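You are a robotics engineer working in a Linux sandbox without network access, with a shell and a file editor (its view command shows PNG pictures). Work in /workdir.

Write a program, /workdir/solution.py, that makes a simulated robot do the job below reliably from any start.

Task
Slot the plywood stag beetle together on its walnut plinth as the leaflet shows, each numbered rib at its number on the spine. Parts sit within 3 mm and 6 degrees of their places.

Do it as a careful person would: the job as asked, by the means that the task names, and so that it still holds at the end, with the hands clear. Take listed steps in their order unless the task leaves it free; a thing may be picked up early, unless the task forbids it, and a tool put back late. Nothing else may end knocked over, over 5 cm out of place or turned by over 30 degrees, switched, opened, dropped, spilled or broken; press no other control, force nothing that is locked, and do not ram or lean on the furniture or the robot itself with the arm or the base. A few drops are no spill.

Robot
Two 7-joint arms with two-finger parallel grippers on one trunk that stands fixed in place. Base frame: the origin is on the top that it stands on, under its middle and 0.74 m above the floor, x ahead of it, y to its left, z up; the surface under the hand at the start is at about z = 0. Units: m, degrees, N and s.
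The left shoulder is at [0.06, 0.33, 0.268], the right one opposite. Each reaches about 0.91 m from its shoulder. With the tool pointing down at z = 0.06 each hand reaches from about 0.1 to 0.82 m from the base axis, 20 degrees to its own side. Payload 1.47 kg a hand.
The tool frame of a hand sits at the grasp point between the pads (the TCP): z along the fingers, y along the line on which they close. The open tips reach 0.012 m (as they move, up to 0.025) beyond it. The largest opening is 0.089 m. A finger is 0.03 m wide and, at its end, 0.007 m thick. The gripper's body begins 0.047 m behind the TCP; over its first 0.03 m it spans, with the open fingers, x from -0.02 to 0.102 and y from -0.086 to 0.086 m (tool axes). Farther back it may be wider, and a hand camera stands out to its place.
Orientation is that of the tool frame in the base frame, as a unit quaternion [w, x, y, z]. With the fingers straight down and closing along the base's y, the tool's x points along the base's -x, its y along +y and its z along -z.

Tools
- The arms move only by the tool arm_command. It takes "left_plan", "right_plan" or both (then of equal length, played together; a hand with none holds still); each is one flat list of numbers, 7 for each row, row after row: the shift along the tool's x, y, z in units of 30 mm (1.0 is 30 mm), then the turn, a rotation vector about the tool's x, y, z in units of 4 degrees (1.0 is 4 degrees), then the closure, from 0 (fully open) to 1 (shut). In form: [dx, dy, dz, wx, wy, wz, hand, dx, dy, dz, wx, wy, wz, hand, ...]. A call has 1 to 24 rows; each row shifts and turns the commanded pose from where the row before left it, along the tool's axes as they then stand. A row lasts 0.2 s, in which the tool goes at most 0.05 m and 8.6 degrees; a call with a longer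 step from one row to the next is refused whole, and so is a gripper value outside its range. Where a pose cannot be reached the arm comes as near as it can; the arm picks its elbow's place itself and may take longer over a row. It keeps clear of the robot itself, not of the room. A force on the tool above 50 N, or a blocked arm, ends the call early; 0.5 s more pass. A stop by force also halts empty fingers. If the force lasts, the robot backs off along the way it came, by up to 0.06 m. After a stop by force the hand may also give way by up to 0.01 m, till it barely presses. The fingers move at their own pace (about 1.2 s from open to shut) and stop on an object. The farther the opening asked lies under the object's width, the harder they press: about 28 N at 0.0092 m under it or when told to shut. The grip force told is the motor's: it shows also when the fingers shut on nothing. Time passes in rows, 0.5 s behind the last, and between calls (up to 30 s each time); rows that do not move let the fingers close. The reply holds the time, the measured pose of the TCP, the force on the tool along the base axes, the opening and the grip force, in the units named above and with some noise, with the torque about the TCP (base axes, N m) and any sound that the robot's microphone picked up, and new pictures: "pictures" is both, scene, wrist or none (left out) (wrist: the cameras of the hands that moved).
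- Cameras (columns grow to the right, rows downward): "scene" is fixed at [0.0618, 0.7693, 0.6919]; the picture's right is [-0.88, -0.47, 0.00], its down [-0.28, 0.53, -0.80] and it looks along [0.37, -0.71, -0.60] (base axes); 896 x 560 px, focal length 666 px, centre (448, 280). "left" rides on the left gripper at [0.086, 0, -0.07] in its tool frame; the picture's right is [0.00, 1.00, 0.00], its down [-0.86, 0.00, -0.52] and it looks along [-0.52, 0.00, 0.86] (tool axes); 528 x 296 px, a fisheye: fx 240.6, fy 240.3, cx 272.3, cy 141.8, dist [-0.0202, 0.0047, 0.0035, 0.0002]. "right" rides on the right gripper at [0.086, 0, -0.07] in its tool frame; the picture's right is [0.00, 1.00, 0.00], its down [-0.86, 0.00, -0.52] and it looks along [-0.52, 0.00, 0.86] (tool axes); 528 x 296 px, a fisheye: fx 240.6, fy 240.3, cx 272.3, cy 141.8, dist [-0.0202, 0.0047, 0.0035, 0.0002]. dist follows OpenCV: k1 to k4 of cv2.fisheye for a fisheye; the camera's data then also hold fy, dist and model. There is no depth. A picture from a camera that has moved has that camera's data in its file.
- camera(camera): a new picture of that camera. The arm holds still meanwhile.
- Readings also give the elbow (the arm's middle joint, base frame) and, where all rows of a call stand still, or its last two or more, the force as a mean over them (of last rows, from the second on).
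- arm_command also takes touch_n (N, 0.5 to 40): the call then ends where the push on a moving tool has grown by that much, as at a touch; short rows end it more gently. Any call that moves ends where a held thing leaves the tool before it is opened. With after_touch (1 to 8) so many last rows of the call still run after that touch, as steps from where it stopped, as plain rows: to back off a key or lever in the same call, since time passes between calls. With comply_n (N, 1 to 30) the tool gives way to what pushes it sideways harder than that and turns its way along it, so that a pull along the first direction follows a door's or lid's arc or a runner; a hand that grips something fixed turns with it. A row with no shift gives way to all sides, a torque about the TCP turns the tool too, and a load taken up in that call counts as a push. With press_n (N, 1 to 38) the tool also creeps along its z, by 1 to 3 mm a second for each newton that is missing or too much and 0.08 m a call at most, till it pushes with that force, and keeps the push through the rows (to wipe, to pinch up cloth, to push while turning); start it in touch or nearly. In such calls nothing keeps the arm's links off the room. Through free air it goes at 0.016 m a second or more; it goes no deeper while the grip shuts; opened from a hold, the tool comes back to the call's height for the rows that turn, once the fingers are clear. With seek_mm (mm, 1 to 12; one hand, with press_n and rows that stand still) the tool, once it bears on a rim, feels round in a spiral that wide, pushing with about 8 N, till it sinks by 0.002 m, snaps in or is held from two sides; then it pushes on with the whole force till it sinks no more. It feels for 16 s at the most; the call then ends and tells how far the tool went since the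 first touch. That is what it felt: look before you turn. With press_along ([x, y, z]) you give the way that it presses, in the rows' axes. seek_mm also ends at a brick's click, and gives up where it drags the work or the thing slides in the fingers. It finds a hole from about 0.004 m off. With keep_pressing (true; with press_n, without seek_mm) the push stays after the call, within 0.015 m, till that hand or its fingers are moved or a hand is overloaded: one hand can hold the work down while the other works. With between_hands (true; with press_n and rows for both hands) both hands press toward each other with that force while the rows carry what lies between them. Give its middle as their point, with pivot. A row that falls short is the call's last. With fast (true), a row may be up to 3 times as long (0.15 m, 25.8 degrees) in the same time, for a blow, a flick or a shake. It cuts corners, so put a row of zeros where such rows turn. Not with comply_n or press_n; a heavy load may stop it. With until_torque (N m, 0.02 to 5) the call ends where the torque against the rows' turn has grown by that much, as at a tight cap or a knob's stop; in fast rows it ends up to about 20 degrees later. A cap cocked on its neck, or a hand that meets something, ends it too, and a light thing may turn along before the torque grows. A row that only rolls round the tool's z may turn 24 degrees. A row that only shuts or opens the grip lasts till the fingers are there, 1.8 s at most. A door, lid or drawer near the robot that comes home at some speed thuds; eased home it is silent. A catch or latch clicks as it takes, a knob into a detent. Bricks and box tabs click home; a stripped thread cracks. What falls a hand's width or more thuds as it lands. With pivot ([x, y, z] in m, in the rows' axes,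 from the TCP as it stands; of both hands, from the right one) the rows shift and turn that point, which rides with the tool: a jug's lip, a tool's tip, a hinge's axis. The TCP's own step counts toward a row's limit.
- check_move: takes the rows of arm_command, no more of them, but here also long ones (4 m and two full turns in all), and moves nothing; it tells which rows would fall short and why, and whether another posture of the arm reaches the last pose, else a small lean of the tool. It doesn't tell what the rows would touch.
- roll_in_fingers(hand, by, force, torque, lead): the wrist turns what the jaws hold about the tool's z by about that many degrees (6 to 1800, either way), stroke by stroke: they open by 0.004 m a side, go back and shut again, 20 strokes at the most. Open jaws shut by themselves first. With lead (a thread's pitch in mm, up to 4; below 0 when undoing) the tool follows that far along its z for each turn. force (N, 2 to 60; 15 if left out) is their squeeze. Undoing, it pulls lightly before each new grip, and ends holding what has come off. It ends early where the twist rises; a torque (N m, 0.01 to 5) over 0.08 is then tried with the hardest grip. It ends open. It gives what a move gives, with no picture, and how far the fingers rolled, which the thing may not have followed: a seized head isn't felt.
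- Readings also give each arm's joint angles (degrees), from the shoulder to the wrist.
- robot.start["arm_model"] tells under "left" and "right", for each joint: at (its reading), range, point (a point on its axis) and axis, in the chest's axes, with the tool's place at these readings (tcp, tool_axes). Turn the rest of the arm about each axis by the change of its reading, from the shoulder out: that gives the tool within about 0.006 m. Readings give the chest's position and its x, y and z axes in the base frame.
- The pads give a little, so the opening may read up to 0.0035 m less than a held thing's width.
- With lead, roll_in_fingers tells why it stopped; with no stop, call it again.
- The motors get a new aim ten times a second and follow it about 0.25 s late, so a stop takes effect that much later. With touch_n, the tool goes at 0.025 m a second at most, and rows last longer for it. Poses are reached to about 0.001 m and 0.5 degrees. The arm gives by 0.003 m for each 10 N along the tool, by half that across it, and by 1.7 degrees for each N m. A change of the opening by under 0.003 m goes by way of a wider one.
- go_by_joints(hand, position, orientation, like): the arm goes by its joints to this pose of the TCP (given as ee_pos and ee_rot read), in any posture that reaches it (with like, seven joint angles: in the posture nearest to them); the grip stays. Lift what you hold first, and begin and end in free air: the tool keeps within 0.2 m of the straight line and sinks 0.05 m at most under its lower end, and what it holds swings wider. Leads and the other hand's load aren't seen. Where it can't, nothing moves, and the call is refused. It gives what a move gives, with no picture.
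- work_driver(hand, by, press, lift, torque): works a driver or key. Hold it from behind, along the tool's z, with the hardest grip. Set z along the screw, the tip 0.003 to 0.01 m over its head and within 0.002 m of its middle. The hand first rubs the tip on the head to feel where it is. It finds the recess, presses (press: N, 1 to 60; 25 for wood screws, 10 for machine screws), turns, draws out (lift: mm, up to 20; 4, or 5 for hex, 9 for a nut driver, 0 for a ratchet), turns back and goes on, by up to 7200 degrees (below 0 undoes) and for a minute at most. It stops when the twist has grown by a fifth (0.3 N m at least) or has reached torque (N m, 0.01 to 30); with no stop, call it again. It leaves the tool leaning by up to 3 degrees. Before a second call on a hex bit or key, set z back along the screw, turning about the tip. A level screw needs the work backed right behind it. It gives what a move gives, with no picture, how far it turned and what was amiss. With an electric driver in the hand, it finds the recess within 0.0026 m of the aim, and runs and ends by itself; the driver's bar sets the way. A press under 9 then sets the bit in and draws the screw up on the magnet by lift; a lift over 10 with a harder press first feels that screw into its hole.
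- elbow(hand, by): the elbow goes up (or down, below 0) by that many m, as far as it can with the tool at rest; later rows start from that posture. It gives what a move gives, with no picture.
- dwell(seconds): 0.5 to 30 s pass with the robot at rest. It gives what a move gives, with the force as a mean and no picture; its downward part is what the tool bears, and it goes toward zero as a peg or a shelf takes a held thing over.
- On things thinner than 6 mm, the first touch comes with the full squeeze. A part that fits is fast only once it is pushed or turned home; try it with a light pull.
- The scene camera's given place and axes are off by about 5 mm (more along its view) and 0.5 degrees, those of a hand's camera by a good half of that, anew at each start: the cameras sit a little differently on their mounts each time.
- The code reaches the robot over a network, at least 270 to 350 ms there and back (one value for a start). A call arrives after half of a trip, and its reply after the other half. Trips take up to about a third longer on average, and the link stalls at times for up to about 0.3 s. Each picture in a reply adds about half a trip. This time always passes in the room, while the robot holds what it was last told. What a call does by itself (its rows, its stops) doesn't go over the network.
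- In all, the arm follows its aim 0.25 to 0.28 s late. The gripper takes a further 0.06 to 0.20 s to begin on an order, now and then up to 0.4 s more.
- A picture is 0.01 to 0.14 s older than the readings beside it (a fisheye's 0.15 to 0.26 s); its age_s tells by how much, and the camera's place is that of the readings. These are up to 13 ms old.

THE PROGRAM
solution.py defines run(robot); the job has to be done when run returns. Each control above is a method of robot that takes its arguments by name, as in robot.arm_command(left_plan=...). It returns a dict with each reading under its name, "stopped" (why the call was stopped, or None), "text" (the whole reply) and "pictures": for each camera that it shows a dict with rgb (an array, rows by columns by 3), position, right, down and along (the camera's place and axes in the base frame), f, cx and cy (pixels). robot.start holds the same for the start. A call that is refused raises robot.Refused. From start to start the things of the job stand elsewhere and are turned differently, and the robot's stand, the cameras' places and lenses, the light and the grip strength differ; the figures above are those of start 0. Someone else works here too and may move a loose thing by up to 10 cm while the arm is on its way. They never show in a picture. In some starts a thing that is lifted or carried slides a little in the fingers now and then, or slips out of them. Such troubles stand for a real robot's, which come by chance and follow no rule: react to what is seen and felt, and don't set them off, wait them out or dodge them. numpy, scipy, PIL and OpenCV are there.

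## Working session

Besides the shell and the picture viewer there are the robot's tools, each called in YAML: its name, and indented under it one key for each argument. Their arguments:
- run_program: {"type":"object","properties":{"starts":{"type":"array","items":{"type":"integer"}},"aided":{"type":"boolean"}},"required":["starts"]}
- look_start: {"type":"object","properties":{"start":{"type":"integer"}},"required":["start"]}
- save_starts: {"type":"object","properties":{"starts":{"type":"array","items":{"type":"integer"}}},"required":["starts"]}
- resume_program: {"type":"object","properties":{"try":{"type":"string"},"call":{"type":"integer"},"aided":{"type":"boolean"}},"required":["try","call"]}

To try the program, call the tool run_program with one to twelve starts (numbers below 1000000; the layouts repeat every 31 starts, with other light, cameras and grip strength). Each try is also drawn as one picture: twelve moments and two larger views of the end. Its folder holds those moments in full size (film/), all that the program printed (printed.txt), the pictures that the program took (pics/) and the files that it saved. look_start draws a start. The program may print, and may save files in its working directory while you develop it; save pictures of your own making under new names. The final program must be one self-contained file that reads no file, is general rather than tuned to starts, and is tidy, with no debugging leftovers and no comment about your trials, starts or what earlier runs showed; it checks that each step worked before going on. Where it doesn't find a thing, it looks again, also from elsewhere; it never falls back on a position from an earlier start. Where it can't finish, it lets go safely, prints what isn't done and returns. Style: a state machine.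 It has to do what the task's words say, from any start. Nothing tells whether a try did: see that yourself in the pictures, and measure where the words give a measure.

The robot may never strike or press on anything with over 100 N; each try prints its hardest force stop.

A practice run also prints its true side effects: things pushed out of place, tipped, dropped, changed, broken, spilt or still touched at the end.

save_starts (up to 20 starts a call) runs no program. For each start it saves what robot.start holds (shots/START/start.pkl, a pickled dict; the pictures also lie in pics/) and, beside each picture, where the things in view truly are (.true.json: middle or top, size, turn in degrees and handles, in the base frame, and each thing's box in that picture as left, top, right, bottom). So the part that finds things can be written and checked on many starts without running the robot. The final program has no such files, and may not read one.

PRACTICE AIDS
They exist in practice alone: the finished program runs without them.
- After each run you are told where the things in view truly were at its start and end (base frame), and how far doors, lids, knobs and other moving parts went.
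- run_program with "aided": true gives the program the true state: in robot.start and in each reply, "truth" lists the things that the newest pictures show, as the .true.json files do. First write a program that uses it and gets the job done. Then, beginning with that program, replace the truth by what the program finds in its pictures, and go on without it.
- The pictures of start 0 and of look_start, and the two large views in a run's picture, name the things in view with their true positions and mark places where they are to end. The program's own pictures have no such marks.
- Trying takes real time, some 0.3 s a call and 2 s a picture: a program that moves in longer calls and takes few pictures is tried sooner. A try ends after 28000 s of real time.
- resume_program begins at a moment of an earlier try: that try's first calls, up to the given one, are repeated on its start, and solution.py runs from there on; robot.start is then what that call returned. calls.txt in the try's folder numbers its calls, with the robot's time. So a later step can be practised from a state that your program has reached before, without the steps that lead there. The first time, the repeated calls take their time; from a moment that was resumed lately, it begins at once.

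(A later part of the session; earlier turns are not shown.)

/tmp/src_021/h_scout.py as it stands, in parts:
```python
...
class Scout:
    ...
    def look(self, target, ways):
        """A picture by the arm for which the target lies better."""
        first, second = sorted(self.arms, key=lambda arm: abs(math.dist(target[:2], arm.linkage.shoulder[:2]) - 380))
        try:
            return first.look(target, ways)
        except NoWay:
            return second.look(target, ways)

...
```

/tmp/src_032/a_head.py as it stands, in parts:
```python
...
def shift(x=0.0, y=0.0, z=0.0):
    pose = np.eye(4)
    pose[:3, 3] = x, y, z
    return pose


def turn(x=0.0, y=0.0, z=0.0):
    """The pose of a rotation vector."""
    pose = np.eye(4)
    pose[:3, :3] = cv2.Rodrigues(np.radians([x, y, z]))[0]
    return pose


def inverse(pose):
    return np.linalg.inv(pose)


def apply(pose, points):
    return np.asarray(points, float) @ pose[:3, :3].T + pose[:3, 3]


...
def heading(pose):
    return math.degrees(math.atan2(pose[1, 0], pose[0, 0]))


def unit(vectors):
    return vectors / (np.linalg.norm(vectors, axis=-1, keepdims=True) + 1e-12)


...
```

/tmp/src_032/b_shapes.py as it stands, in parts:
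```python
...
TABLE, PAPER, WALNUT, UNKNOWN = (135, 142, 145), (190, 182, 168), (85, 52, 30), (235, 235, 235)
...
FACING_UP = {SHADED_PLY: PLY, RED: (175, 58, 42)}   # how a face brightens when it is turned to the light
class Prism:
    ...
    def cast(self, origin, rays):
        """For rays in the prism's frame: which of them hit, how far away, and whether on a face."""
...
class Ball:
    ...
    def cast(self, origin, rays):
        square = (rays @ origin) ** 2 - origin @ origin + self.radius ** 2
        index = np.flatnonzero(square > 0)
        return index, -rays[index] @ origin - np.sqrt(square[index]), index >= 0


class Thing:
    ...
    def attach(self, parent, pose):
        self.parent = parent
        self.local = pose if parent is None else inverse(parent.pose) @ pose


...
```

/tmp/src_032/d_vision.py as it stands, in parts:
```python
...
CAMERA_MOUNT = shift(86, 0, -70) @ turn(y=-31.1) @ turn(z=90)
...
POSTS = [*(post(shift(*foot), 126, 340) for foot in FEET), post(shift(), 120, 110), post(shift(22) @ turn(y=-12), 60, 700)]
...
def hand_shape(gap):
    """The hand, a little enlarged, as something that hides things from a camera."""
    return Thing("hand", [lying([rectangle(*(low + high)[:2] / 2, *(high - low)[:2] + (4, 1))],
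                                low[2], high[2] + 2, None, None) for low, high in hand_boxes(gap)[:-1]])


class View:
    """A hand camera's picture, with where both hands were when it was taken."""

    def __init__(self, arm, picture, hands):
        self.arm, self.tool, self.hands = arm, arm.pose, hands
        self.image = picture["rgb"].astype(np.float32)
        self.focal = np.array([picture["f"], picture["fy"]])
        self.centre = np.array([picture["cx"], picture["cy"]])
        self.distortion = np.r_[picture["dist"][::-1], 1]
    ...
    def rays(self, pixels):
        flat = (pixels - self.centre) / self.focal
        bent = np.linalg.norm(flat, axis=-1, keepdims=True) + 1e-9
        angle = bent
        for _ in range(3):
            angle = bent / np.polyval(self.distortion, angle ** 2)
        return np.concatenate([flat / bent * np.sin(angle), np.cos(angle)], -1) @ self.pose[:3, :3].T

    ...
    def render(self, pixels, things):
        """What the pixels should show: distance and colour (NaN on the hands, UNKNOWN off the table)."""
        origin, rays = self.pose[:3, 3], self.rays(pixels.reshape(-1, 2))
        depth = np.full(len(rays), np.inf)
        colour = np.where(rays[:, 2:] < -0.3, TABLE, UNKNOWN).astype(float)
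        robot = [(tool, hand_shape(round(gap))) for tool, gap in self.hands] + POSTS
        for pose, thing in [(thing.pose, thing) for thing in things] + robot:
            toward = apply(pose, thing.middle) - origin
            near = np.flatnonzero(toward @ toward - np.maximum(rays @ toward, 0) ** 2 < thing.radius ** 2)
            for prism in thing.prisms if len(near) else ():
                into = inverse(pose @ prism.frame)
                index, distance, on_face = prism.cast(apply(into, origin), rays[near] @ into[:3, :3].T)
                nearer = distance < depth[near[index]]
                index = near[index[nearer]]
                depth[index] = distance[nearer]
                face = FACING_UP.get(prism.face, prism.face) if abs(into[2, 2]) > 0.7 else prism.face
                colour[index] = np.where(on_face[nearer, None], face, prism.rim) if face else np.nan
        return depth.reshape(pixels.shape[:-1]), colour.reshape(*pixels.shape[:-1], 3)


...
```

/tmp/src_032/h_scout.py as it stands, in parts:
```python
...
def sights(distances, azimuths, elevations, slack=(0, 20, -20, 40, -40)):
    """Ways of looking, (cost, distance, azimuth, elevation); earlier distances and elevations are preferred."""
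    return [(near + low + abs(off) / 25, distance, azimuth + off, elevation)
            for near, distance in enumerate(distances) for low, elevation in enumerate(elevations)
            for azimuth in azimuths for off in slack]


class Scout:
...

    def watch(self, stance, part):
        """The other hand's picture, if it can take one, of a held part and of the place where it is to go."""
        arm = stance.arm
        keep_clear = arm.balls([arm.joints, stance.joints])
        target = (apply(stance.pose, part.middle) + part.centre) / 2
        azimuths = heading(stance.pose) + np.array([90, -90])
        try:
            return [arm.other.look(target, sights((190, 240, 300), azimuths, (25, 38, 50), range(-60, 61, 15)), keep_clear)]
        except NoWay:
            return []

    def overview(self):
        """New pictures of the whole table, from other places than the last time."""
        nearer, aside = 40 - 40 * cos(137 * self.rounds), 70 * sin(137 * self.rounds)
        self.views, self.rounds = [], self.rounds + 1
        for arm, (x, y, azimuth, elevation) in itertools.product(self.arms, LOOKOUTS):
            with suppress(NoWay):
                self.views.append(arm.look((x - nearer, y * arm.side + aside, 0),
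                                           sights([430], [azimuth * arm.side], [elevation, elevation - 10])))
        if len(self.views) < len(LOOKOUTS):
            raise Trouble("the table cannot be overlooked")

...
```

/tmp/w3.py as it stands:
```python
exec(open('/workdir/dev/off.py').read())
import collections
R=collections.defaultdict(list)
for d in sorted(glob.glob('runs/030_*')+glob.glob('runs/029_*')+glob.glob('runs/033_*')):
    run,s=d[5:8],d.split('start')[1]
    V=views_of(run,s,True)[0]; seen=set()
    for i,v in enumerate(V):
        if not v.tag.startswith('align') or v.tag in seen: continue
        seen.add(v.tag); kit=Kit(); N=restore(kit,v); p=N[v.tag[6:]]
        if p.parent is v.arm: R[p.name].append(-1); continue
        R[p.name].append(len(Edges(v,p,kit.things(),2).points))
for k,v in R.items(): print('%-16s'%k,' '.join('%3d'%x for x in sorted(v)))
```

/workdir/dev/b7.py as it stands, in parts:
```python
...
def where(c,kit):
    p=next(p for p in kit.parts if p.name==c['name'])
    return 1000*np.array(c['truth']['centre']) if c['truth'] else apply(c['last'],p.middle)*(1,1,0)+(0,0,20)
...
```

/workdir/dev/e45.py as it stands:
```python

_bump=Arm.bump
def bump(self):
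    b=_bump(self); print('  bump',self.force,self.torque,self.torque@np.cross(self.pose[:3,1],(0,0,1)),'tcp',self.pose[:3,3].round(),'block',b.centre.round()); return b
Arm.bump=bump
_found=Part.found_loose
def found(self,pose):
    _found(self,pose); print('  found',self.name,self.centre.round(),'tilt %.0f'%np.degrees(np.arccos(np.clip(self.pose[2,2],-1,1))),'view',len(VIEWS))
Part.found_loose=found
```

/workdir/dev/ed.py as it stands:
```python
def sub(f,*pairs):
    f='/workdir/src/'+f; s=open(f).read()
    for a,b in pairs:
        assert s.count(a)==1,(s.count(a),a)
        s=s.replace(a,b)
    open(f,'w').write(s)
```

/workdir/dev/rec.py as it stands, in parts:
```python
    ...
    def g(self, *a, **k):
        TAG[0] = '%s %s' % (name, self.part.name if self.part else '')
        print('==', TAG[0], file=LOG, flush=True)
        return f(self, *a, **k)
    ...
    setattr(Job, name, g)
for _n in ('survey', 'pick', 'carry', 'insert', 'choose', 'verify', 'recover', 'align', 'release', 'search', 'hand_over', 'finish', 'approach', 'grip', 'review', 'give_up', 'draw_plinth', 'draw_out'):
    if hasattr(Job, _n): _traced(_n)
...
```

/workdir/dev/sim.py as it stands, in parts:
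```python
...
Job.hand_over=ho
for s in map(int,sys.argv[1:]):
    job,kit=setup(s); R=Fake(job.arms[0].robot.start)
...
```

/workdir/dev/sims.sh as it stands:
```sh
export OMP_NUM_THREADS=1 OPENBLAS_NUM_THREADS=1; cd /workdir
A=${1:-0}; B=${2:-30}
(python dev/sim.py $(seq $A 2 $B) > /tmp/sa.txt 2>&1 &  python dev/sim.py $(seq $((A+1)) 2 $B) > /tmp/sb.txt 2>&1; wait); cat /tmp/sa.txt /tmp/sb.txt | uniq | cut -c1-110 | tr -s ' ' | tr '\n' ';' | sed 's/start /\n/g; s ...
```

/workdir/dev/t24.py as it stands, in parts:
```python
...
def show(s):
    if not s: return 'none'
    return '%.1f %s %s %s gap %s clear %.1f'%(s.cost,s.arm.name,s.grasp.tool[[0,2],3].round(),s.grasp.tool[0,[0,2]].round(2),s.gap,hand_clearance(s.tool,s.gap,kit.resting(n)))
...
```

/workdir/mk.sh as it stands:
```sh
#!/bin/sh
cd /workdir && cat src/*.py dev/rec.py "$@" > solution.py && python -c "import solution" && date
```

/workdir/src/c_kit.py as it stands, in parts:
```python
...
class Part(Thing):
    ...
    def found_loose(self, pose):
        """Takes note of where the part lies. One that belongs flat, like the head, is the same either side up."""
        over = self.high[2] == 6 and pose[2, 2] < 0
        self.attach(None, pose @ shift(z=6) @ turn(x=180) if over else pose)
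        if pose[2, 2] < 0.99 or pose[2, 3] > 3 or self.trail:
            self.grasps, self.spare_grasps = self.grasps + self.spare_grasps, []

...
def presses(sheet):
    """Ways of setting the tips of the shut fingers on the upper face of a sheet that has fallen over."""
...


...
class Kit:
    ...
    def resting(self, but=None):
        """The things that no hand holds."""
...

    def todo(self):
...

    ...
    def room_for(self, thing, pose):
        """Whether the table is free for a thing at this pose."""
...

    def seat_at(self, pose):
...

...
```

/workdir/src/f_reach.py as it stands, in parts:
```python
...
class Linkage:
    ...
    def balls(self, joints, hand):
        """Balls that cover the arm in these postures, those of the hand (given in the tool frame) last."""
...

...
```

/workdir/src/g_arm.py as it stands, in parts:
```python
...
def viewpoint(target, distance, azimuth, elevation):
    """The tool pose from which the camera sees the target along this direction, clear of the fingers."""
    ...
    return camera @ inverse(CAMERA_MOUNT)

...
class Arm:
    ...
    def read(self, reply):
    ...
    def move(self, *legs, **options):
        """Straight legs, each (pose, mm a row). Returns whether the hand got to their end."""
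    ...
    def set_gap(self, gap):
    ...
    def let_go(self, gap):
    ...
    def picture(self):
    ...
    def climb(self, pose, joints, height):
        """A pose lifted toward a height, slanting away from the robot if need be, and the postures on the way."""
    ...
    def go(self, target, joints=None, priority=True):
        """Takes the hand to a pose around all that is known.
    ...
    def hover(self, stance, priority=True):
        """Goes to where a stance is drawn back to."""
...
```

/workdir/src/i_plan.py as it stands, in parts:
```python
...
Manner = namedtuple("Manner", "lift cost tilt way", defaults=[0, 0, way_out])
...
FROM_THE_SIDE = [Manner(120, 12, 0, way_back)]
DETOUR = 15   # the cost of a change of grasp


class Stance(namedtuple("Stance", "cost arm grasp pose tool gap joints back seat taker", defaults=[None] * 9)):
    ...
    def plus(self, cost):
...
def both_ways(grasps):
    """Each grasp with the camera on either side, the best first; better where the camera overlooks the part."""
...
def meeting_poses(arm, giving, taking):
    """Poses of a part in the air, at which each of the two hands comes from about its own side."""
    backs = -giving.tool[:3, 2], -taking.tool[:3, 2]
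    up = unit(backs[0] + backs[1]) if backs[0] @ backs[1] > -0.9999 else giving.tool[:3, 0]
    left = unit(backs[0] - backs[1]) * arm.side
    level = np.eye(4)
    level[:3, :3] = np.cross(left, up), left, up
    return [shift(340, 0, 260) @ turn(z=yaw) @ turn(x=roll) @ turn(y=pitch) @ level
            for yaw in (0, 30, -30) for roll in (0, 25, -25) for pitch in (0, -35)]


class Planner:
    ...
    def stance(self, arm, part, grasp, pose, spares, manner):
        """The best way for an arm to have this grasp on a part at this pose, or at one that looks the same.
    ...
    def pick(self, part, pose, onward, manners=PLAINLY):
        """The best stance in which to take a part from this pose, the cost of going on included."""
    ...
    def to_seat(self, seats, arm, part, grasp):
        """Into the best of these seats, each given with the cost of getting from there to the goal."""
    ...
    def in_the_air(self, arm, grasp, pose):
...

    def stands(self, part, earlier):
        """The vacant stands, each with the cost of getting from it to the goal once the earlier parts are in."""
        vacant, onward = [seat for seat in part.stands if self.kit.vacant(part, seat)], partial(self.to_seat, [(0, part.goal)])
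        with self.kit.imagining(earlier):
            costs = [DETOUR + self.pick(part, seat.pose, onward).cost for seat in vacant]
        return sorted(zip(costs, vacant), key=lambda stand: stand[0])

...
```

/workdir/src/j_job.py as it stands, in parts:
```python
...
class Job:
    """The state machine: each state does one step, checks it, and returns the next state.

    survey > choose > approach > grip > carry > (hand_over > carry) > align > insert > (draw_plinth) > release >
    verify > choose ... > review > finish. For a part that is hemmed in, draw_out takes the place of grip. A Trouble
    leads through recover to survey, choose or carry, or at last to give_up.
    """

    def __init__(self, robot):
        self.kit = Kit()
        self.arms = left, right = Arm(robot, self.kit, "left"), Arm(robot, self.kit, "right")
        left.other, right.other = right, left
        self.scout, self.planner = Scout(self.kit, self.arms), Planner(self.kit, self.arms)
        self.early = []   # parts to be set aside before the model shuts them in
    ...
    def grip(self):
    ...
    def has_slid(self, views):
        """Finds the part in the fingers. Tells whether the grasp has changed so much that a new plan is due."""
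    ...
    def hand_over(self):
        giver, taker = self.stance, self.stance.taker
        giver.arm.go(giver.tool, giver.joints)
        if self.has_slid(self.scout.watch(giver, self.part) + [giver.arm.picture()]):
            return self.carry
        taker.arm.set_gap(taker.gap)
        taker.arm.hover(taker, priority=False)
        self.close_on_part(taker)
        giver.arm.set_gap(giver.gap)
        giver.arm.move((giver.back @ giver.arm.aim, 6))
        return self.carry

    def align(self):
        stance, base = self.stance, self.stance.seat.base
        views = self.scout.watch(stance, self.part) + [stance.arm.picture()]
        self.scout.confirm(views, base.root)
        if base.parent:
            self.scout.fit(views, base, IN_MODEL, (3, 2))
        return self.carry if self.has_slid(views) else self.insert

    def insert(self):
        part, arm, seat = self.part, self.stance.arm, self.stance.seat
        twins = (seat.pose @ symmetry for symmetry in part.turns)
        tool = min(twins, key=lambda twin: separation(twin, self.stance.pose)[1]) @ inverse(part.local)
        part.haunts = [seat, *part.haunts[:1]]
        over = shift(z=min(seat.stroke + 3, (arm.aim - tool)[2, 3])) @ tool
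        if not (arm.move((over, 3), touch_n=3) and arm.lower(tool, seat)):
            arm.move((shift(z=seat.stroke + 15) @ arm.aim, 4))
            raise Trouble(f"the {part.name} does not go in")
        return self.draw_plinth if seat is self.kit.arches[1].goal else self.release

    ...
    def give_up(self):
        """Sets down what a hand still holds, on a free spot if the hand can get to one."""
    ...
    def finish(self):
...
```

View /workdir/pics/v.png

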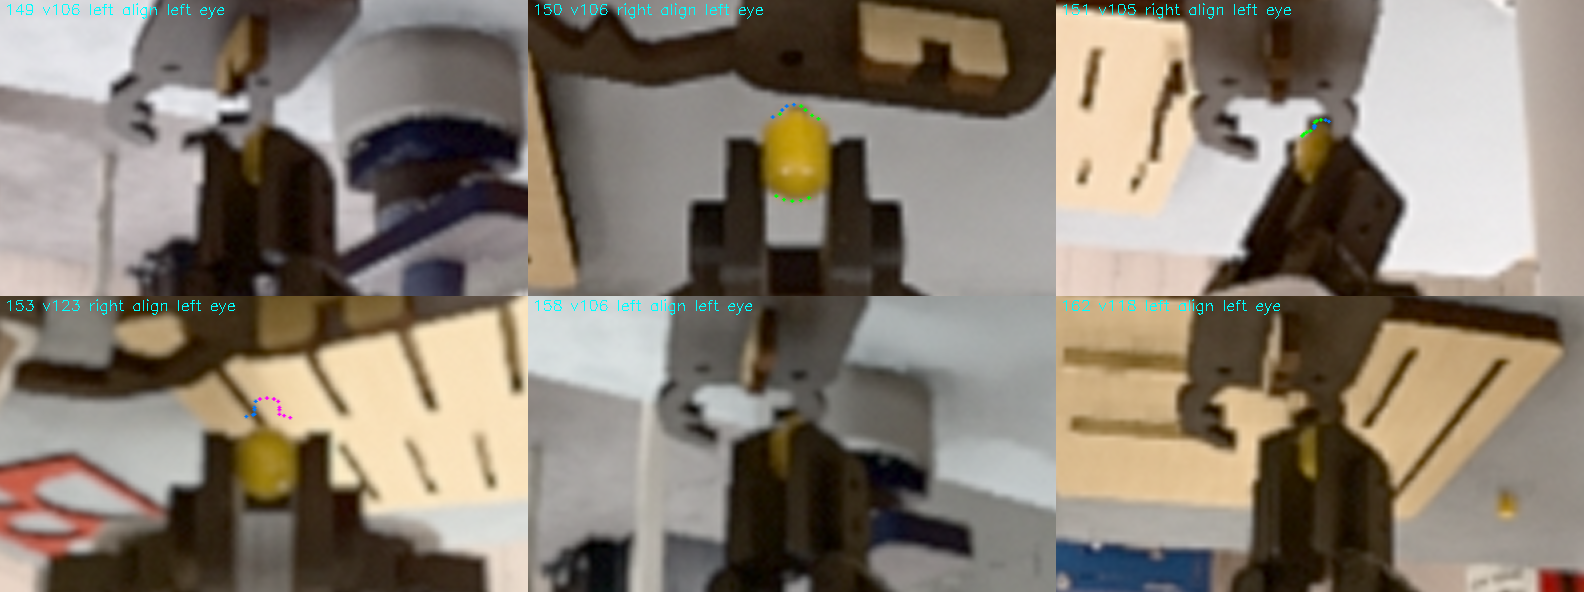

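```bash
cd /workdir; cat > /tmp/w5.py <<'E'
import glob,re,sys
for f in sorted(sum((glob.glob(f'/workdir/runs/{r}_*/log.txt') for r in ('029','030','033')),[])):
    B=re.split(r'\n(?===)',open(f).read())
    for i,b in enumerate(B):
        if b.startswith('== insert') and b.count('touch_n')>13 and 'title' not in b[:25]:
            print(f[14:26],b.split('\n')[0])
            for l in B[i-1].split('\n'):
                if 'fit v' in l: print(re.sub(' +',' ',l))
            print('   ',' | '.join(re.sub(' +',' ',m) for m in re.findall(r"touch_n.*? at \[(.*?)\]",b)))
            if 'recover' in B[i+1]:
                for l in B[i+3].split('\n'):
                    if 'fit v' in l: print('  then',re.sub(' +',' ',l))
                print('   ',' | '.join(re.sub(' +',' ',m) for m in re.findall(r"touch_n.*? at \[(.*?)\]",B[i+4])))
            else: print([re.sub(' +',' ',l) for l in B[i+2].split('\n') if 'fit v' in l][-1])
E
python /tmp/w5.py
```

```text
029_start128 == insert feeler
 fit v128 0.86 | plinth [-0.1 -0. 0. 0. 0. -0.2] | plinth 167/191
 fit v128 0.86 | spine [ 0. -0. 0.3 0.1 0.1 0. ] | spine 114/154
 fit v128 0.67 | feeler [-0.1 0.1 0.1 0. -0.1 0. ] | feeler 55/80
 fit v128 0.67 | feeler [-0.3 0.1 -0.6 0.1 -0.8 -0.1] | feeler 55/80
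 fit v128 0.86 | feeler [-0. 0. -0.1 0. -0.1 0. ] | feeler 69/78
     400.7 -102.6 153.2 |  399.4 -101.9 141.5 |  399.4 -102.3 140.1 |  399.6 -102.8 139.9 |  399.5 -101.1 140.9 |  399.6 -103.3 139.9 |  399.3 -101.1 140.1 |  398.8 -102.7 140.4 |  399.8 -102.1 140.3 |  398.8 -101.7 140.5 |  399. -103. 139.8 |  399. -102. 140.1 |  399.8 -103.1 140.1 |  399.5 -101.8 140.4 |  399.2 -101.5 140.2 |  398.5 -102.7 140.2 |  400. -102.7 140.2 |  399.1 -101.7 140.3 |  399.7 -102.5 140.2 |  398.5 -101.9 140.2 |  398.9 -102.1 140.9
  then  fit v130 0.82 | plinth [ 0.3 -0. 0. 0. 0. 0. ] | plinth 209/227
  then  fit v130 0.83 | spine [ 0.3 0. 0.2 0.1 -0.2 -0. ] | spine 120/150
  then  fit v130 0.65 | feeler [-0.1 0. -0.1 -0. -0.1 -0. ] | feeler 57/86
  then  fit v130 0.91 | feeler [ 0.1 -0. -2.4 0.1 -2.7 0.1] | feeler 82/88
     362. -168.1 153.6 |  360.7 -168.6 142.8 |  361.3 -168.9 138. 
029_start129 == insert feeler
 fit v140 0.78 | plinth [-0.5 -0. 0. 0. 0. -0.1] | plinth 60/68
 fit v140 0.79 | spine [-0. 0.1 -0.1 0.3 0.2 0. ] | spine 120/142
 fit v140 0.42 | feeler [-0. 0.1 -0.1 0. 0.1 -0. ] | feeler 45/104
 fit v140 0.72 | feeler [ 0.4 0.2 -3. 0.1 -2.8 -0.1] | feeler 79/108
 fit v140 0.85 | feeler [ 0. 0.1 -0. 0.1 0.1 0. ] | feeler 93/107
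     269. -113.3 154.7 |  268.9 -113. 145.9 |  269. -113.1 145.8 |  269.1 -112.6 140.5 |  269.2 -112.9 140.5 |  269. -112.7 140.5 |  269.3 -112.6 140.7 |  268.8 -112.4 140.7 |  268.4 -113.1 140.4 |  269.2 -112.1 140.7 |  269.1 -112.2 140.7 |  268.7 -113.1 140.7 |  269.8 -112.5 140.8 |  268.7 -112. 140.6 |  269.3 -113.2 140.7 |  269.1 -112.1 140.8 |  268.7 -112.8 140.7 |  268.8 -112.8 140.6 |  269. -112.9 140.5 |  269. -112.9 140.5 |  269.4 -112.2 140.7 |  268.6 -112.4 140.8
 fit v142 0.87 | feeler [-0.7 0.2 0.9 -0.6 0.2 -0.5] | feeler 138/156
029_start142 == insert narrow leg arch
 fit v39 0.96 | plinth [-0.2 -0.1 0. 0. 0. 0. ] | plinth 254/261
 fit v39 0.97 | narrow leg arch [ 0.3 -0.1 -0.1 0.1 -0. -0.1] | narrow leg arch 132/134
 fit v39 0.95 | narrow leg arch [ 0.4 -0.1 -0.4 0.2 0.1 -0.2] | narrow leg arch 127/131
    153.7 103.4 90.6 | 153.7 104.3 85.  | 153.8 104.1 85.  | 153.8 104.7 84.7 | 153.7 104.9 84.3 | 153.7 103.8 85.3 | 153.8 104. 85.7 | 153.8 105. 84.1 | 154. 103.7 86.  | 153. 104.2 86.2 | 154. 104.5 85.6 | 153.3 104.8 84.3 | 154.2 103.4 85.8 | 153.7 105.3 75.2
 fit v41 0.96 | narrow leg arch [-0.3 -0.2 -0.5 -0.1 0. 0. ] | narrow leg arch 184/190
029_start142 == insert rib 3
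 fit v59 0.94 | plinth [-0. -0.2 0. 0. 0. -0. ] | plinth 285/319
 fit v59 0.93 | spine [-0.1 0. 0.1 0.1 0.1 0. ] | spine 447/477
 fit v59 0.85 | rib 3 [-0.1 0.2 0.1 -0.1 -0.5 -0.1] | rib 3 105/121
 fit v59 0.88 | rib 3 [-0.2 0.1 -0.1 -0.1 -2.1 -0.3] | rib 3 104/116
    276.8 138.1 163.9 | 276.6 138.5 137.7 | 277.3 138.4 133.3 | 277.6 138. 131.8 | 277.2 137.7 120.9 | 276.7 137.4 120.6 | 276.6 137.5 120.8 | 277.1 137.1 120.9 | 277.3 136.9 120.7 | 277.1 137.5 120.5 | 277.6 137.2 120.4 | 277. 137. 120.7 | 277.2 137.5 120.5 | 277.3 137. 120.4 | 277.2 137.2 120.3 | 277.6 136.5 120.3 | 277. 136.9 120.5 | 277.1 136.6 120.6 | 277.2 136.6 120.7 | 277.1 137.4 120.5 | 277.2 137. 120. 
 fit v61 0.94 | rib 3 [-0.1 0. -0.4 0. 0.6 0.2] | rib 3 130/136
030_start158 == insert feeler
 fit v122 0.77 | plinth [-0.6 0.1 0. 0. 0. 0.1] | plinth 65/71
 fit v122 0.77 | spine [-0.1 0.1 0.4 0.4 -0.1 -0. ] | spine 123/172
 fit v122 0.80 | feeler [-0.1 0.2 0.2 -0. 0. -0.1] | feeler 85/104
 fit v122 0.86 | feeler [-0.7 0.2 0.9 0.1 0.4 -0.1] | feeler 90/103
    201.7 130.2 154.2 | 202.6 130.3 142.9 | 202.7 130. 142.8 | 201.4 130. 142.7 | 203.2 130.4 144.4 | 203.1 129.3 142.9 | 201.5 130.7 142.7 | 203.3 130.5 143.8 | 201.7 129.6 142.9 | 202.8 129.4 143.4 | 202.1 131.1 143.  | 202.6 130.8 143.  | 202.5 129.3 143.3 | 202.4 130.7 143.6 | 202.5 130. 137.6
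 fit v124 0.88 | feeler [ 0. -0. -0. -0.2 0.1 1.4] | feeler 134/150
030_start166 == insert right wing rail
 fit v96 0.71 | plinth [-0.1 -0.1 0. 0. 0. -0.2] | plinth 273/281
 fit v96 0.60 | spine [ 0.2 0.1 -0. -0.4 0.1 0.1] | spine 178/311
 fit v96 0.83 | right wing rail [ 0.1 -0. -0.3 0. 0. -0. ] | right wing rail 78/92
 fit v96 0.80 | right wing rail [ 0.6 0. -1. 0. 0.4 -0. ] | right wing rail 77/94
    209.3 208.3 181.8 | 208.6 207.8 154.1 | 208.7 207.8 152.4 | 209.6 207.4 148.4 | 209.6 207.8 148.4 | 209.8 207.1 148.3 | 210.2 207.5 148.1 | 209.9 208.2 148.3 | 209.5 207.3 147.9 | 210. 206.9 147.9 | 209.5 207.2 148.  | 209.6 207. 147.9 | 209.8 208.5 148.5 | 210.2 206.8 147.8 | 208.6 207.9 148.  | 210.8 207.4 148.  | 208.7 206.7 147.6 | 210.2 207.6 147.6 | 209.1 207.9 147.8 | 210.1 207.5 147.5 | 210.5 207.6 147.5 | 209. 208. 147.4
  then  fit v98 0.70 | plinth [-0.3 0.1 0. 0. 0. -0.2] | plinth 269/280
  then  fit v98 0.59 | spine [-0.1 -0.1 -0. 0. 0.1 -0.1] | spine 185/311
  then  fit v98 0.25 | right wing rail [ 0. 0. -0. -0. -0. -0.] | right wing rail 25/99
  then  fit v98 0.81 | right wing rail [ 0.8 -0. -3.9 0. 0.9 -0. ] | right wing rail 78/94
    206. 208.1 197.4
033_start187 == insert wide leg arch
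 fit v26 0.97 | plinth [ 0.1 -0.2 0. 0. 0. 0. ] | plinth 313/322
 fit v26 0.98 | wide leg arch [-0.3 -0. 0.1 -0. 0. -0.1] | wide leg arch 142/143
 fit v26 0.99 | wide leg arch [-0.5 -0. 0.2 -0.1 -0. -0.1] | wide leg arch 142/142
    288.8 237.9 89.3 | 289. 237.7 84.1 | 289. 237.7 84.1 | 289. 237.3 84.5 | 288.9 237.5 84.2 | 288.9 237.7 84.5 | 288.9 237.3 84.  | 289.5 238.2 85.2 | 288.6 238.3 85.8 | 288.5 237.3 84.6 | 289.6 237.6 85.1 | 288.5 238. 85.1 | 289.3 237.7 85.  | 288.5 237.7 73.8
 fit v28 0.96 | wide leg arch [ 0.2 0. -0.4 -0. 0. 0.1] | wide leg arch 216/222
033_start187 == insert head
 fit v103 0.87 | plinth [ 0.3 -0. 0. 0. 0. 0.1] | plinth 175/184
 fit v103 0.83 | spine [ 0.1 -0.1 0.2 -0.1 -0. 0. ] | spine 161/185
 fit v103 0.85 | head [-0.7 0.1 0. -0.1 -0. -0. ] | head 339/398
 fit v103 0.93 | head [-1.2 0.1 0. -0.2 -0.1 -0. ] | head 370/398
    363.4 68. 134.4 | 363.9 67.6 130.3 | 363.6 67.9 130.4 | 364.1 67.4 130.4 | 363.5 67.7 131.5 | 364. 67.9 131.5 | 363.2 67. 130.6 | 364.4 68.6 131.4 | 363.2 67.1 130.5 | 364.7 68.2 131.5 | 362.8 67.7 131.4 | 363.6 66.8 130.2 | 364.3 68.4 131.  | 363.2 67.6 130.6 | 364.2 67.8 130.6 | 363.8 68. 130.9 | 363.4 66.9 130.6 | 364.1 68.3 131.5 | 363.3 67.4 130.7
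  then  fit v105 0.88 | plinth [-0.1 -0. 0. 0. 0. -0. ] | plinth 174/184
  then  fit v105 0.84 | spine [ 0. 0. 0. 0.1 0. -0. ] | spine 163/182
  then  fit v105 0.84 | head [-0.7 0.1 0. -0.1 -0. 0. ] | head 334/396
  then  fit v105 0.91 | head [-1.3 0. 0.2 -0.2 -0.1 0.1] | head 362/398
    363.6 65.9 133.9 | 364.4 67.2 122.5 | 364.3 66.7 111.3
```

```bash
cd /workdir; sed -n '1,/^class View/p' src/d_vision.py; cat > /tmp/ed4.py <<'E'
exec(open('/workdir/dev/ed.py').read())
s=open('/workdir/src/d_vision.py').read()
a=s.index('        """What the pixels should show'); b=s.index('        return depth.reshape(pixels.shape[:-1])')
s=s[:a]+'''        """The distances and colours that the pixels should show."""
        depth, colour = trace(self.pose[:3, 3], self.rays(pixels.reshape(-1, 2)), things, self.hands)
'''+s[b:]
s=s.replace('class View:','''def trace(origin, rays, things, hands):
    """How far rays get and the colour that they meet: NaN on the robot, UNKNOWN off the table."""
    depth = np.full(len(rays), np.inf)
    colour = np.where(rays[:, 2:] < -0.3, TABLE, UNKNOWN).astype(float)
    robot = [(tool, hand_shape(round(gap))) for tool, gap in hands] + POSTS
    for pose, thing in [(thing.pose, thing) for thing in things] + robot:
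        toward = apply(pose, thing.middle) - origin
        near = np.flatnonzero(toward @ toward - np.maximum(rays @ toward, 0) ** 2 < thing.radius ** 2)
        for prism in thing.prisms if len(near) else ():
            into = inverse(pose @ prism.frame)
            index, distance, on_face = prism.cast(apply(into, origin), rays[near] @ into[:3, :3].T)
            nearer = distance < depth[near[index]]
            index = near[index[nearer]]
            depth[index] = distance[nearer]
            face = FACING_UP.get(prism.face, prism.face) if abs(into[2, 2]) > 0.7 else prism.face
            colour[index] = np.where(on_face[nearer, None], face, prism.rim) if face else np.nan
    return depth, colour


def exposure(part, viewer, things):
    """The share of a held part that neither the hand nor the things hide from a viewer."""
    lines = apply(part.pose, part.points[::5]) - viewer
    depth = trace(viewer, unit(lines), things, [(part.parent.pose, part.parent.gap)])[0]
    return np.mean(depth > np.linalg.norm(lines, axis=1))


class View:''')
open('/workdir/src/d_vision.py','w').write(s)
E
python /tmp/ed4.py; sed -i 's/R\[p.name\].append(len(Edges.*/p.parent.gap=v.hands[1][1]; R[p.name].append((round(100*exposure(p,v.pose[:3,3],[t for t in kit.things() if t is not p])),len(Edges(v,p,kit.things(),2).points)))/; s/append(-1)/append((-1,-1))/; s/%3d.%x for x in sorted(v)/%d:%d'"'"'%x for x in sorted(v)[::1 if k[0] in "t" or "eye" in k else 4]/' /tmp/w3.py; python /tmp/w3.py
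```

```text
# ---------------------------------------------------------------- cameras and model fitting

CAMERA_MOUNT = shift(86, 0, -70) @ turn(y=-31.1) @ turn(z=90)
LENS_ANGLE = 1.06   # radians from the axis within which the fisheye shows a picture
HUE = 1.6 * (np.eye(3) - 1 / 3)   # takes the grey, and with it the shadows on the table, out of a colour


def post(pose, width, height):
    return pose, Thing("post", [lying([rectangle(0, 0, width, width, width / 2.1)], 0, height, UNKNOWN, UNKNOWN, 30)])


POSTS = [*(post(shift(*foot), 126, 340) for foot in FEET), post(shift(), 120, 110), post(shift(22) @ turn(y=-12), 60, 700)]


@lru_cache(None)
def hand_shape(gap):
    """The hand, a little enlarged, as something that hides things from a camera."""
    return Thing("hand", [lying([rectangle(*(low + high)[:2] / 2, *(high - low)[:2] + (4, 1))],
                                low[2], high[2] + 2, None, None) for low, high in hand_boxes(gap)[:-1]])


class View:
wide leg arch    57:55 65:109 68:97 68:103 68:110 68:112 71:92
medium leg arch  61:79 61:98 65:88 67:73 67:77 67:102 67:111
narrow leg arch  61:78 62:78 62:94 62:96 65:71 67:71 70:65
spine            86:414 87:420 87:424 87:431 87:433 87:435 88:443
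rib 1            55:31 69:45 76:38 76:51 79:50 83:34
rib 2            58:56 68:56 68:83 70:65 70:83 72:65
rib 3            66:76 67:98 71:75 71:83 71:103 72:82
rib 4            63:42 71:82 71:87 73:87 73:107 75:88
rib 5            68:50 73:107 74:97 74:112 74:133 75:114
rib 6            70:33 76:48 78:49 78:77 80:51 80:81
rib 7            60:47 70:56 74:61 77:47 77:63 77:76
rib 8            -1:-1 56:30 68:50 71:42 73:50 73:54
neck             32:17 60:38 64:50 68:45 72:45 80:51
left wing rail   85:97 85:112 87:107 87:113 87:116 87:118
right wing rail  85:88 87:90 87:91 87:110 87:116 87:117
head             -1:-1 50:145 57:167 66:182 66:190 69:192
left eye         0:0 0:0 14:0 14:0 14:0 14:0 14:0 17:0 17:0 17:0 17:0 17:0 41:12 59:8 86:14 86:14 86:14 86:14 86:14 86:14 86:15 86:18
right eye        0:0 0:0 3:0 14:0 14:0 14:0 17:0 17:0 17:0 17:0 17:0 17:0 17:0 41:14 45:8 48:8 48:9 59:6 86:13 86:14 86:14 86:19
title plate      0:0 0:0 0:0 0:0 0:0 0:0 47:37 53:39 66:58 66:59 66:63 66:68 69:59 69:59 69:60 69:61 69:61 69:62 69:62 69:63 75:47 75:79
feeler           65:56 72:54 74:32 74:34 76:61 80:72
```

```bash
cd /workdir; cat > /tmp/ed5.py <<'E'
exec(open('/workdir/dev/ed.py').read())
sub('d_vision.py',('''def exposure(part, viewer, things):
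    """The share of a held part that neither the hand nor the things hide from a viewer."""
    lines''','''def hidden(part, camera, things):
    """Whether the hand and the things hide most of a held part from a camera at this pose."""
    viewer = camera[:3, 3]
    lines'''),('return np.mean(depth > np.linalg.norm(lines, axis=1))','return np.mean(depth < np.linalg.norm(lines, axis=1)) > 0.7'))
s=open('/workdir/src/h_scout.py').read()
a=s.index('    def watch('); b=s.index('    def overview')
s=s[:a]+'''    def watch(self, stance, part):
        """Pictures of a held part and of where it is to go: the other hand's, if it can take one, and the holder's."""
        arm, things, views = stance.arm, self.kit.resting(), []
        target = (apply(stance.pose, part.middle) + part.centre) / 2
        azimuths = heading(stance.pose) + np.array([90, -90])
        options = [(cost + 5 * hidden(part, viewpoint(target, *sight) @ CAMERA_MOUNT, things), *sight)
                   for cost, *sight in sights((190, 240, 300), azimuths, (25, 38, 50), range(-60, 61, 15))]
        with suppress(NoWay):
            views.append(arm.other.look(target, options, arm.balls([arm.joints, stance.joints])))
        return views + [arm.picture()]

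'''+s[b:]
open('/workdir/src/h_scout.py','w').write(s)
sub('j_job.py',('self.scout.watch(giver, self.part) + [giver.arm.picture()]','self.scout.watch(giver, self.part)'),
('self.scout.watch(stance, self.part) + [stance.arm.picture()]','self.scout.watch(stance, self.part)'),
('''        return self.carry if self.has_slid(views) else self.insert
''','''        if len(views) < 2 or hidden(self.part, views[0].pose, self.kit.resting()):
            return self.hold_up
        return self.carry if self.has_slid(views) else self.insert

    def hold_up(self):
        """Lifts a part that the other hand's camera cannot see over its seat to where it can."""
        arm = self.stance.arm
        top, postures = arm.climb(arm.aim, arm.joints, 190)
        arm.go(top, postures[-1])
        if self.has_slid(self.scout.watch(self.stance._replace(pose=self.part.pose), self.part)):
            return self.carry
        arm.hover(self.stance)
        return self.insert
'''),
('''align > insert > (draw_plinth) > release >
    verify > choose ... > review > finish. For a part that is hemmed in, draw_out takes the place of grip. A Trouble
    leads through recover to survey, choose or carry, or at last to give_up.''','''align > (hold_up) > insert > (draw_plinth) >
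    release > verify > choose ... > review > finish. For a part that is hemmed in, draw_out takes the place of grip.
    A Trouble leads through recover to survey, choose or carry, or at last to give_up.'''))
E
python /tmp/ed5.py; python - <<'E'
s=open('/workdir/dev/sim.py').read()
s=s.replace("for s in map(int","""_hu=Job.hold_up
def hu(self):
    W=self.scout.watch
    def w(st,p):
        v=W(st,p); print('  up',p.name,'BLIND' if len(v)<2 or hidden(p,v[0].pose,self.kit.resting()) else ''); return v
    self.scout.watch=w
    try: return _hu(self)
    finally: del self.scout.watch
Job.hold_up=hu
for s in map(int""")
open('/workdir/dev/sim.py','w').write(s)
E
sh dev/sims.sh > /tmp/sims_out.txt 2>&1; cat /tmp/sims_out.txt
```

```text
Still running in the background as job /tmp/bash_jobs.1000/abe90b81b321 (pid 13243).
```

```bash
cat /tmp/sims_out.txt
```

```text
0; stand right eye right rack of the spine [50. 5.]; up right eye BLIND;OK; sim 1007 s, 123 swings, cpu 59;
2; up left eye BLIND; hard title plate left 8 [ 12. -16. 14. 167. -160. -20. 144.];OK; sim 1013 s, 131 swings, cpu 26;
4; up left eye BLIND;OK; sim 965 s, 116 swings, cpu 22;
6; up right eye BLIND; hard right eye right 3 [ 60. 52. 7. 90. 19. 125. -163.];OK; sim 1004 s, 126 swings, cpu 26;
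8; up left eye BLIND;OK; sim 973 s, 123 swings, cpu 25;
10; up left eye BLIND;OK; sim 1028 s, 132 swings, cpu 28;
12; up right eye BLIND;OK; sim 1024 s, 130 swings, cpu 21;
14; up left eye BLIND; up title plate ;OK; sim 980 s, 127 swings, cpu 21;
16; up head BLIND;OK; sim 959 s, 116 swings, cpu 29;
18; up right eye BLIND;OK; sim 1043 s, 134 swings, cpu 25;
20; up right eye BLIND; stand right eye left rack of the spine [50. 5.]; stand neck left rack of the spine [ -3. 100.]; up left eye BLIND; up title plate ;OK; sim 1064 s, 131 swings, cpu 283;
22; up left eye BLIND;OK; sim 1025 s, 123 swings, cpu 18;
24; up left eye BLIND;OK; sim 1014 s, 143 swings, cpu 30;
26; hard left eye left 2 [ 27. 45. 2. 104. 36. 116. -161.]; up title plate BLIND;OK; sim 971 s, 121 swings, cpu 27;
28; up right eye BLIND; up title plate ;OK; sim 967 s, 119 swings, cpu 18;
30; up left eye BLIND; up title plate ;OK; sim 989 s, 125 swings, cpu 22;
3; up left eye BLIND;OK; sim 994 s, 123 swings, cpu 27;
5; up left eye BLIND; up right eye BLIND;OK; sim 987 s, 133 swings, cpu 21;
7; up title plate BLIND; stand title plate left rack of the ribs [-63. 102.]; up left eye ; up title plate BLIND; hard title plate left 12 [ 13. -9. 26. 163. -171. -26. 30.];OK; sim 1019 s, 134 swings, cpu 53;
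9; up right eye BLIND;OK; sim 935 s, 117 swings, cpu 18;
11; up right eye BLIND;OK; sim 1083 s, 139 swings, cpu 23;
15; up title plate BLIND; stand title plate left rack of the ribs [ -63. -102.]; up right eye BLIND;OK; sim 1011 s, 125 swings, cpu 29;
17;Trouble: the right arm finds no clear way; stand title plate right rack of the spine [62. 55.];OK; sim 1011 s, 130 swings, cpu 58;
19; up right eye BLIND;OK; sim 929 s, 114 swings, cpu 19;
21; up left eye BLIND; up right eye BLIND;OK; sim 951 s, 122 swings, cpu 23;
23; up left eye BLIND; up right eye BLIND;OK; sim 968 s, 121 swings, cpu 22;
25; up left eye BLIND;OK; sim 1046 s, 129 swings, cpu 35;
27; up head BLIND;OK; sim 935 s, 114 swings, cpu 33;
29; up left eye BLIND; up right eye BLIND;OK; sim 1082 s, 134 swings, cpu 24;
```

```bash
cd /workdir; cat > /tmp/ed6.py <<'E'
exec(open('/workdir/dev/ed.py').read())
s=open('/workdir/src/j_job.py').read()
a=s.index('        if len(views) < 2 or hidden'); b=s.index('    def insert')
s=s[:a]+'''        unseen = len(views) < 2 or hidden(self.part, views[0].pose, self.kit.resting())
        if unseen and (self.part not in self.kit.eyes or self.troubles[self.stage]):
            return self.hold_up
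        return self.carry if self.has_slid(views) else self.insert

    def hold_up(self):
        """Shows a part to the other hand's camera, which cannot see it over its seat."""
        stance = self.planner.to_show(self.part, self.grasp)
        if stance:
            stance.arm.go(stance.tool, stance.joints)
        if self.has_slid(self.scout.watch(stance or self.stance, self.part)):
            return self.carry
        stance.arm.hover(self.stance)
        return self.insert

'''+s[b:]
open('/workdir/src/j_job.py','w').write(s)
sub('i_plan.py',('''    def stands(self, part, earlier):''','''    def to_show(self, part, grasp):
        """Up between the arms, with a face toward the other one."""
        return min(self.in_the_air(part.parent, grasp, BETWEEN_ARMS @ turn(z=yaw)) for yaw in (0, 180))

    def stands(self, part, earlier):'''),
('[shift(340, 0, 260) @ turn(z=yaw)','[BETWEEN_ARMS @ turn(z=yaw)'),
('''DETOUR = 15   # the cost of a change of grasp
''','''DETOUR = 15   # the cost of a change of grasp
BETWEEN_ARMS = shift(340, 0, 260)
'''))
E
python /tmp/ed6.py; export OMP_NUM_THREADS=1 OPENBLAS_NUM_THREADS=1; (python dev/sim.py 7 14 15 16 > /tmp/sa.txt 2>&1 & python dev/sim.py 26 27 28 30 1 > /tmp/sb.txt 2>&1; wait); cat /tmp/sa.txt /tmp/sb.txt | tr '\n' ';' | sed 's/start/\n/g'
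```

```text
 7;  up title plate ;  stand title plate left rack of the ribs [-63. 102.];  up title plate ;  hard title plate left 12 [  13.   -9.   26.  163. -171.  -26.   30.];The beetle is complete.;  sim 1020 s, 132 swings, cpu 61;
 14;  up title plate ;The beetle is complete.;  sim 987 s, 129 swings, cpu 24;
 15;  up title plate ;  stand title plate left rack of the ribs [ -63. -102.];The beetle is complete.;  sim 1014 s, 124 swings, cpu 33;
 16;  up head ;The beetle is complete.;  sim 983 s, 124 swings, cpu 34;
 26;  hard left eye left 2 [  27.   45.    2.  104.   36.  116. -161.];  up title plate ;The beetle is complete.;  sim 988 s, 125 swings, cpu 32;
 27;  up head ;The beetle is complete.;  sim 959 s, 120 swings, cpu 35;
 28;  up title plate ;The beetle is complete.;  sim 964 s, 118 swings, cpu 22;
 30;  up title plate ;The beetle is complete.;  sim 999 s, 126 swings, cpu 26;
 1;The beetle is complete.;  sim 933 s, 107 swings, cpu 22;
```

```bash
cd /workdir; cat dev/e45.py > dev/e46.py; cat >> dev/e46.py <<'E'
DONE=set()
_carry=Job.carry
def carry(self):
    p,kit=self.part,self.kit; arm=p.parent
    if p is kit.neck and 'neck' not in DONE and p.trail[0][0]>500:
        DONE.add('neck'); L=kit.leaflet.pose[:3,3]
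        st=self.planner.to_seat([(0,kit.seat_at(shift(L[0]+25,L[1]+390)@turn(z=90)))],arm,p,self.grasp); arm.hover(st)
        c=shift(*st.pose[:3,3]); arm.move((shift(z=12)@c@turn(y=28)@inverse(c)@st.tool,5)); arm.set_gap(30); arm.move((shift(z=50)@arm.aim,8)); arm.set_gap(0)
    if 'eye' in DONE and 'eye2' not in DONE:
        DONE.add('eye2'); r=np.random.default_rng(int(kit.plinth.pose[0,3]))
        seat=kit.seat_at(kit.plinth.pose@shift(r.uniform(140,165),r.uniform(-15,15)))
        st=self.planner.to_seat([(0,seat)],arm,p,self.grasp); arm.hover(st); arm.move((st.tool,3),touch_n=3)
        p.attach(None,st.pose); arm.let_go(st.gap); p.found_loose(st.pose); return self.choose
    return _carry(self)
Job.carry=carry
_choose=Job.choose
def choose(self):
    kit=self.kit; due=kit.todo() and kit.todo()[0]
    if due is kit.head and 'eye' not in DONE and kit.room_for(kit.eyes[0],kit.plinth.pose@shift(165)):
        e=max(kit.eyes,key=lambda e:e.pose[2,2]); DONE.add('eye'); self.part=e
        self.stance=self.planner.pick(e,e.pose,partial(self.planner.to_seat,[(0,kit.seat_at(kit.plinth.pose@shift(150)))])); return self.approach
    if due is kit.neck and 'neck' in DONE and 'neck2' not in DONE:
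        DONE.add('neck2'); p=self.part=due; way=shift(kit.leaflet.pose[0,3]+78-apply(p.pose,p.points)[:,0].max())
        st=min(self.planner.stance(a,p,g,p.pose,(0,),Manner(38)).plus(g.cost) for g in both_ways(presses(p)) for a in self.arms[:1])
        self.stance=st._replace(seat=kit.seat_at(way@p.pose)); return self.approach
    n=_choose(self)
    if n==self.approach and self.part.parent is None: print('  plan',self.part.name,self.stance.arm.name,'cost %.0f'%self.stance.cost,'back',self.stance.back[:3,3].round(),self.stance.seat and (self.stance.seat.pose-self.stance.pose)[:2,3].round())
    return n
Job.choose=choose
_insert=Job.insert
def insert(self):
    p=self.part
    if p.name=='title plate' and 'plate' not in DONE:
        DONE.add('plate'); p.local=p.local@shift(y=2.3*(-1)**int(self.kit.plinth.pose[0,3]))
    return _insert(self)
Job.insert=insert
E
sed -i "s/'draw_plinth', 'draw_out')/'draw_plinth', 'draw_out', 'hold_up')/" dev/rec.py; ./mk.sh dev/e46.py
```

```text
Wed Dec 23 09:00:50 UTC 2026
```

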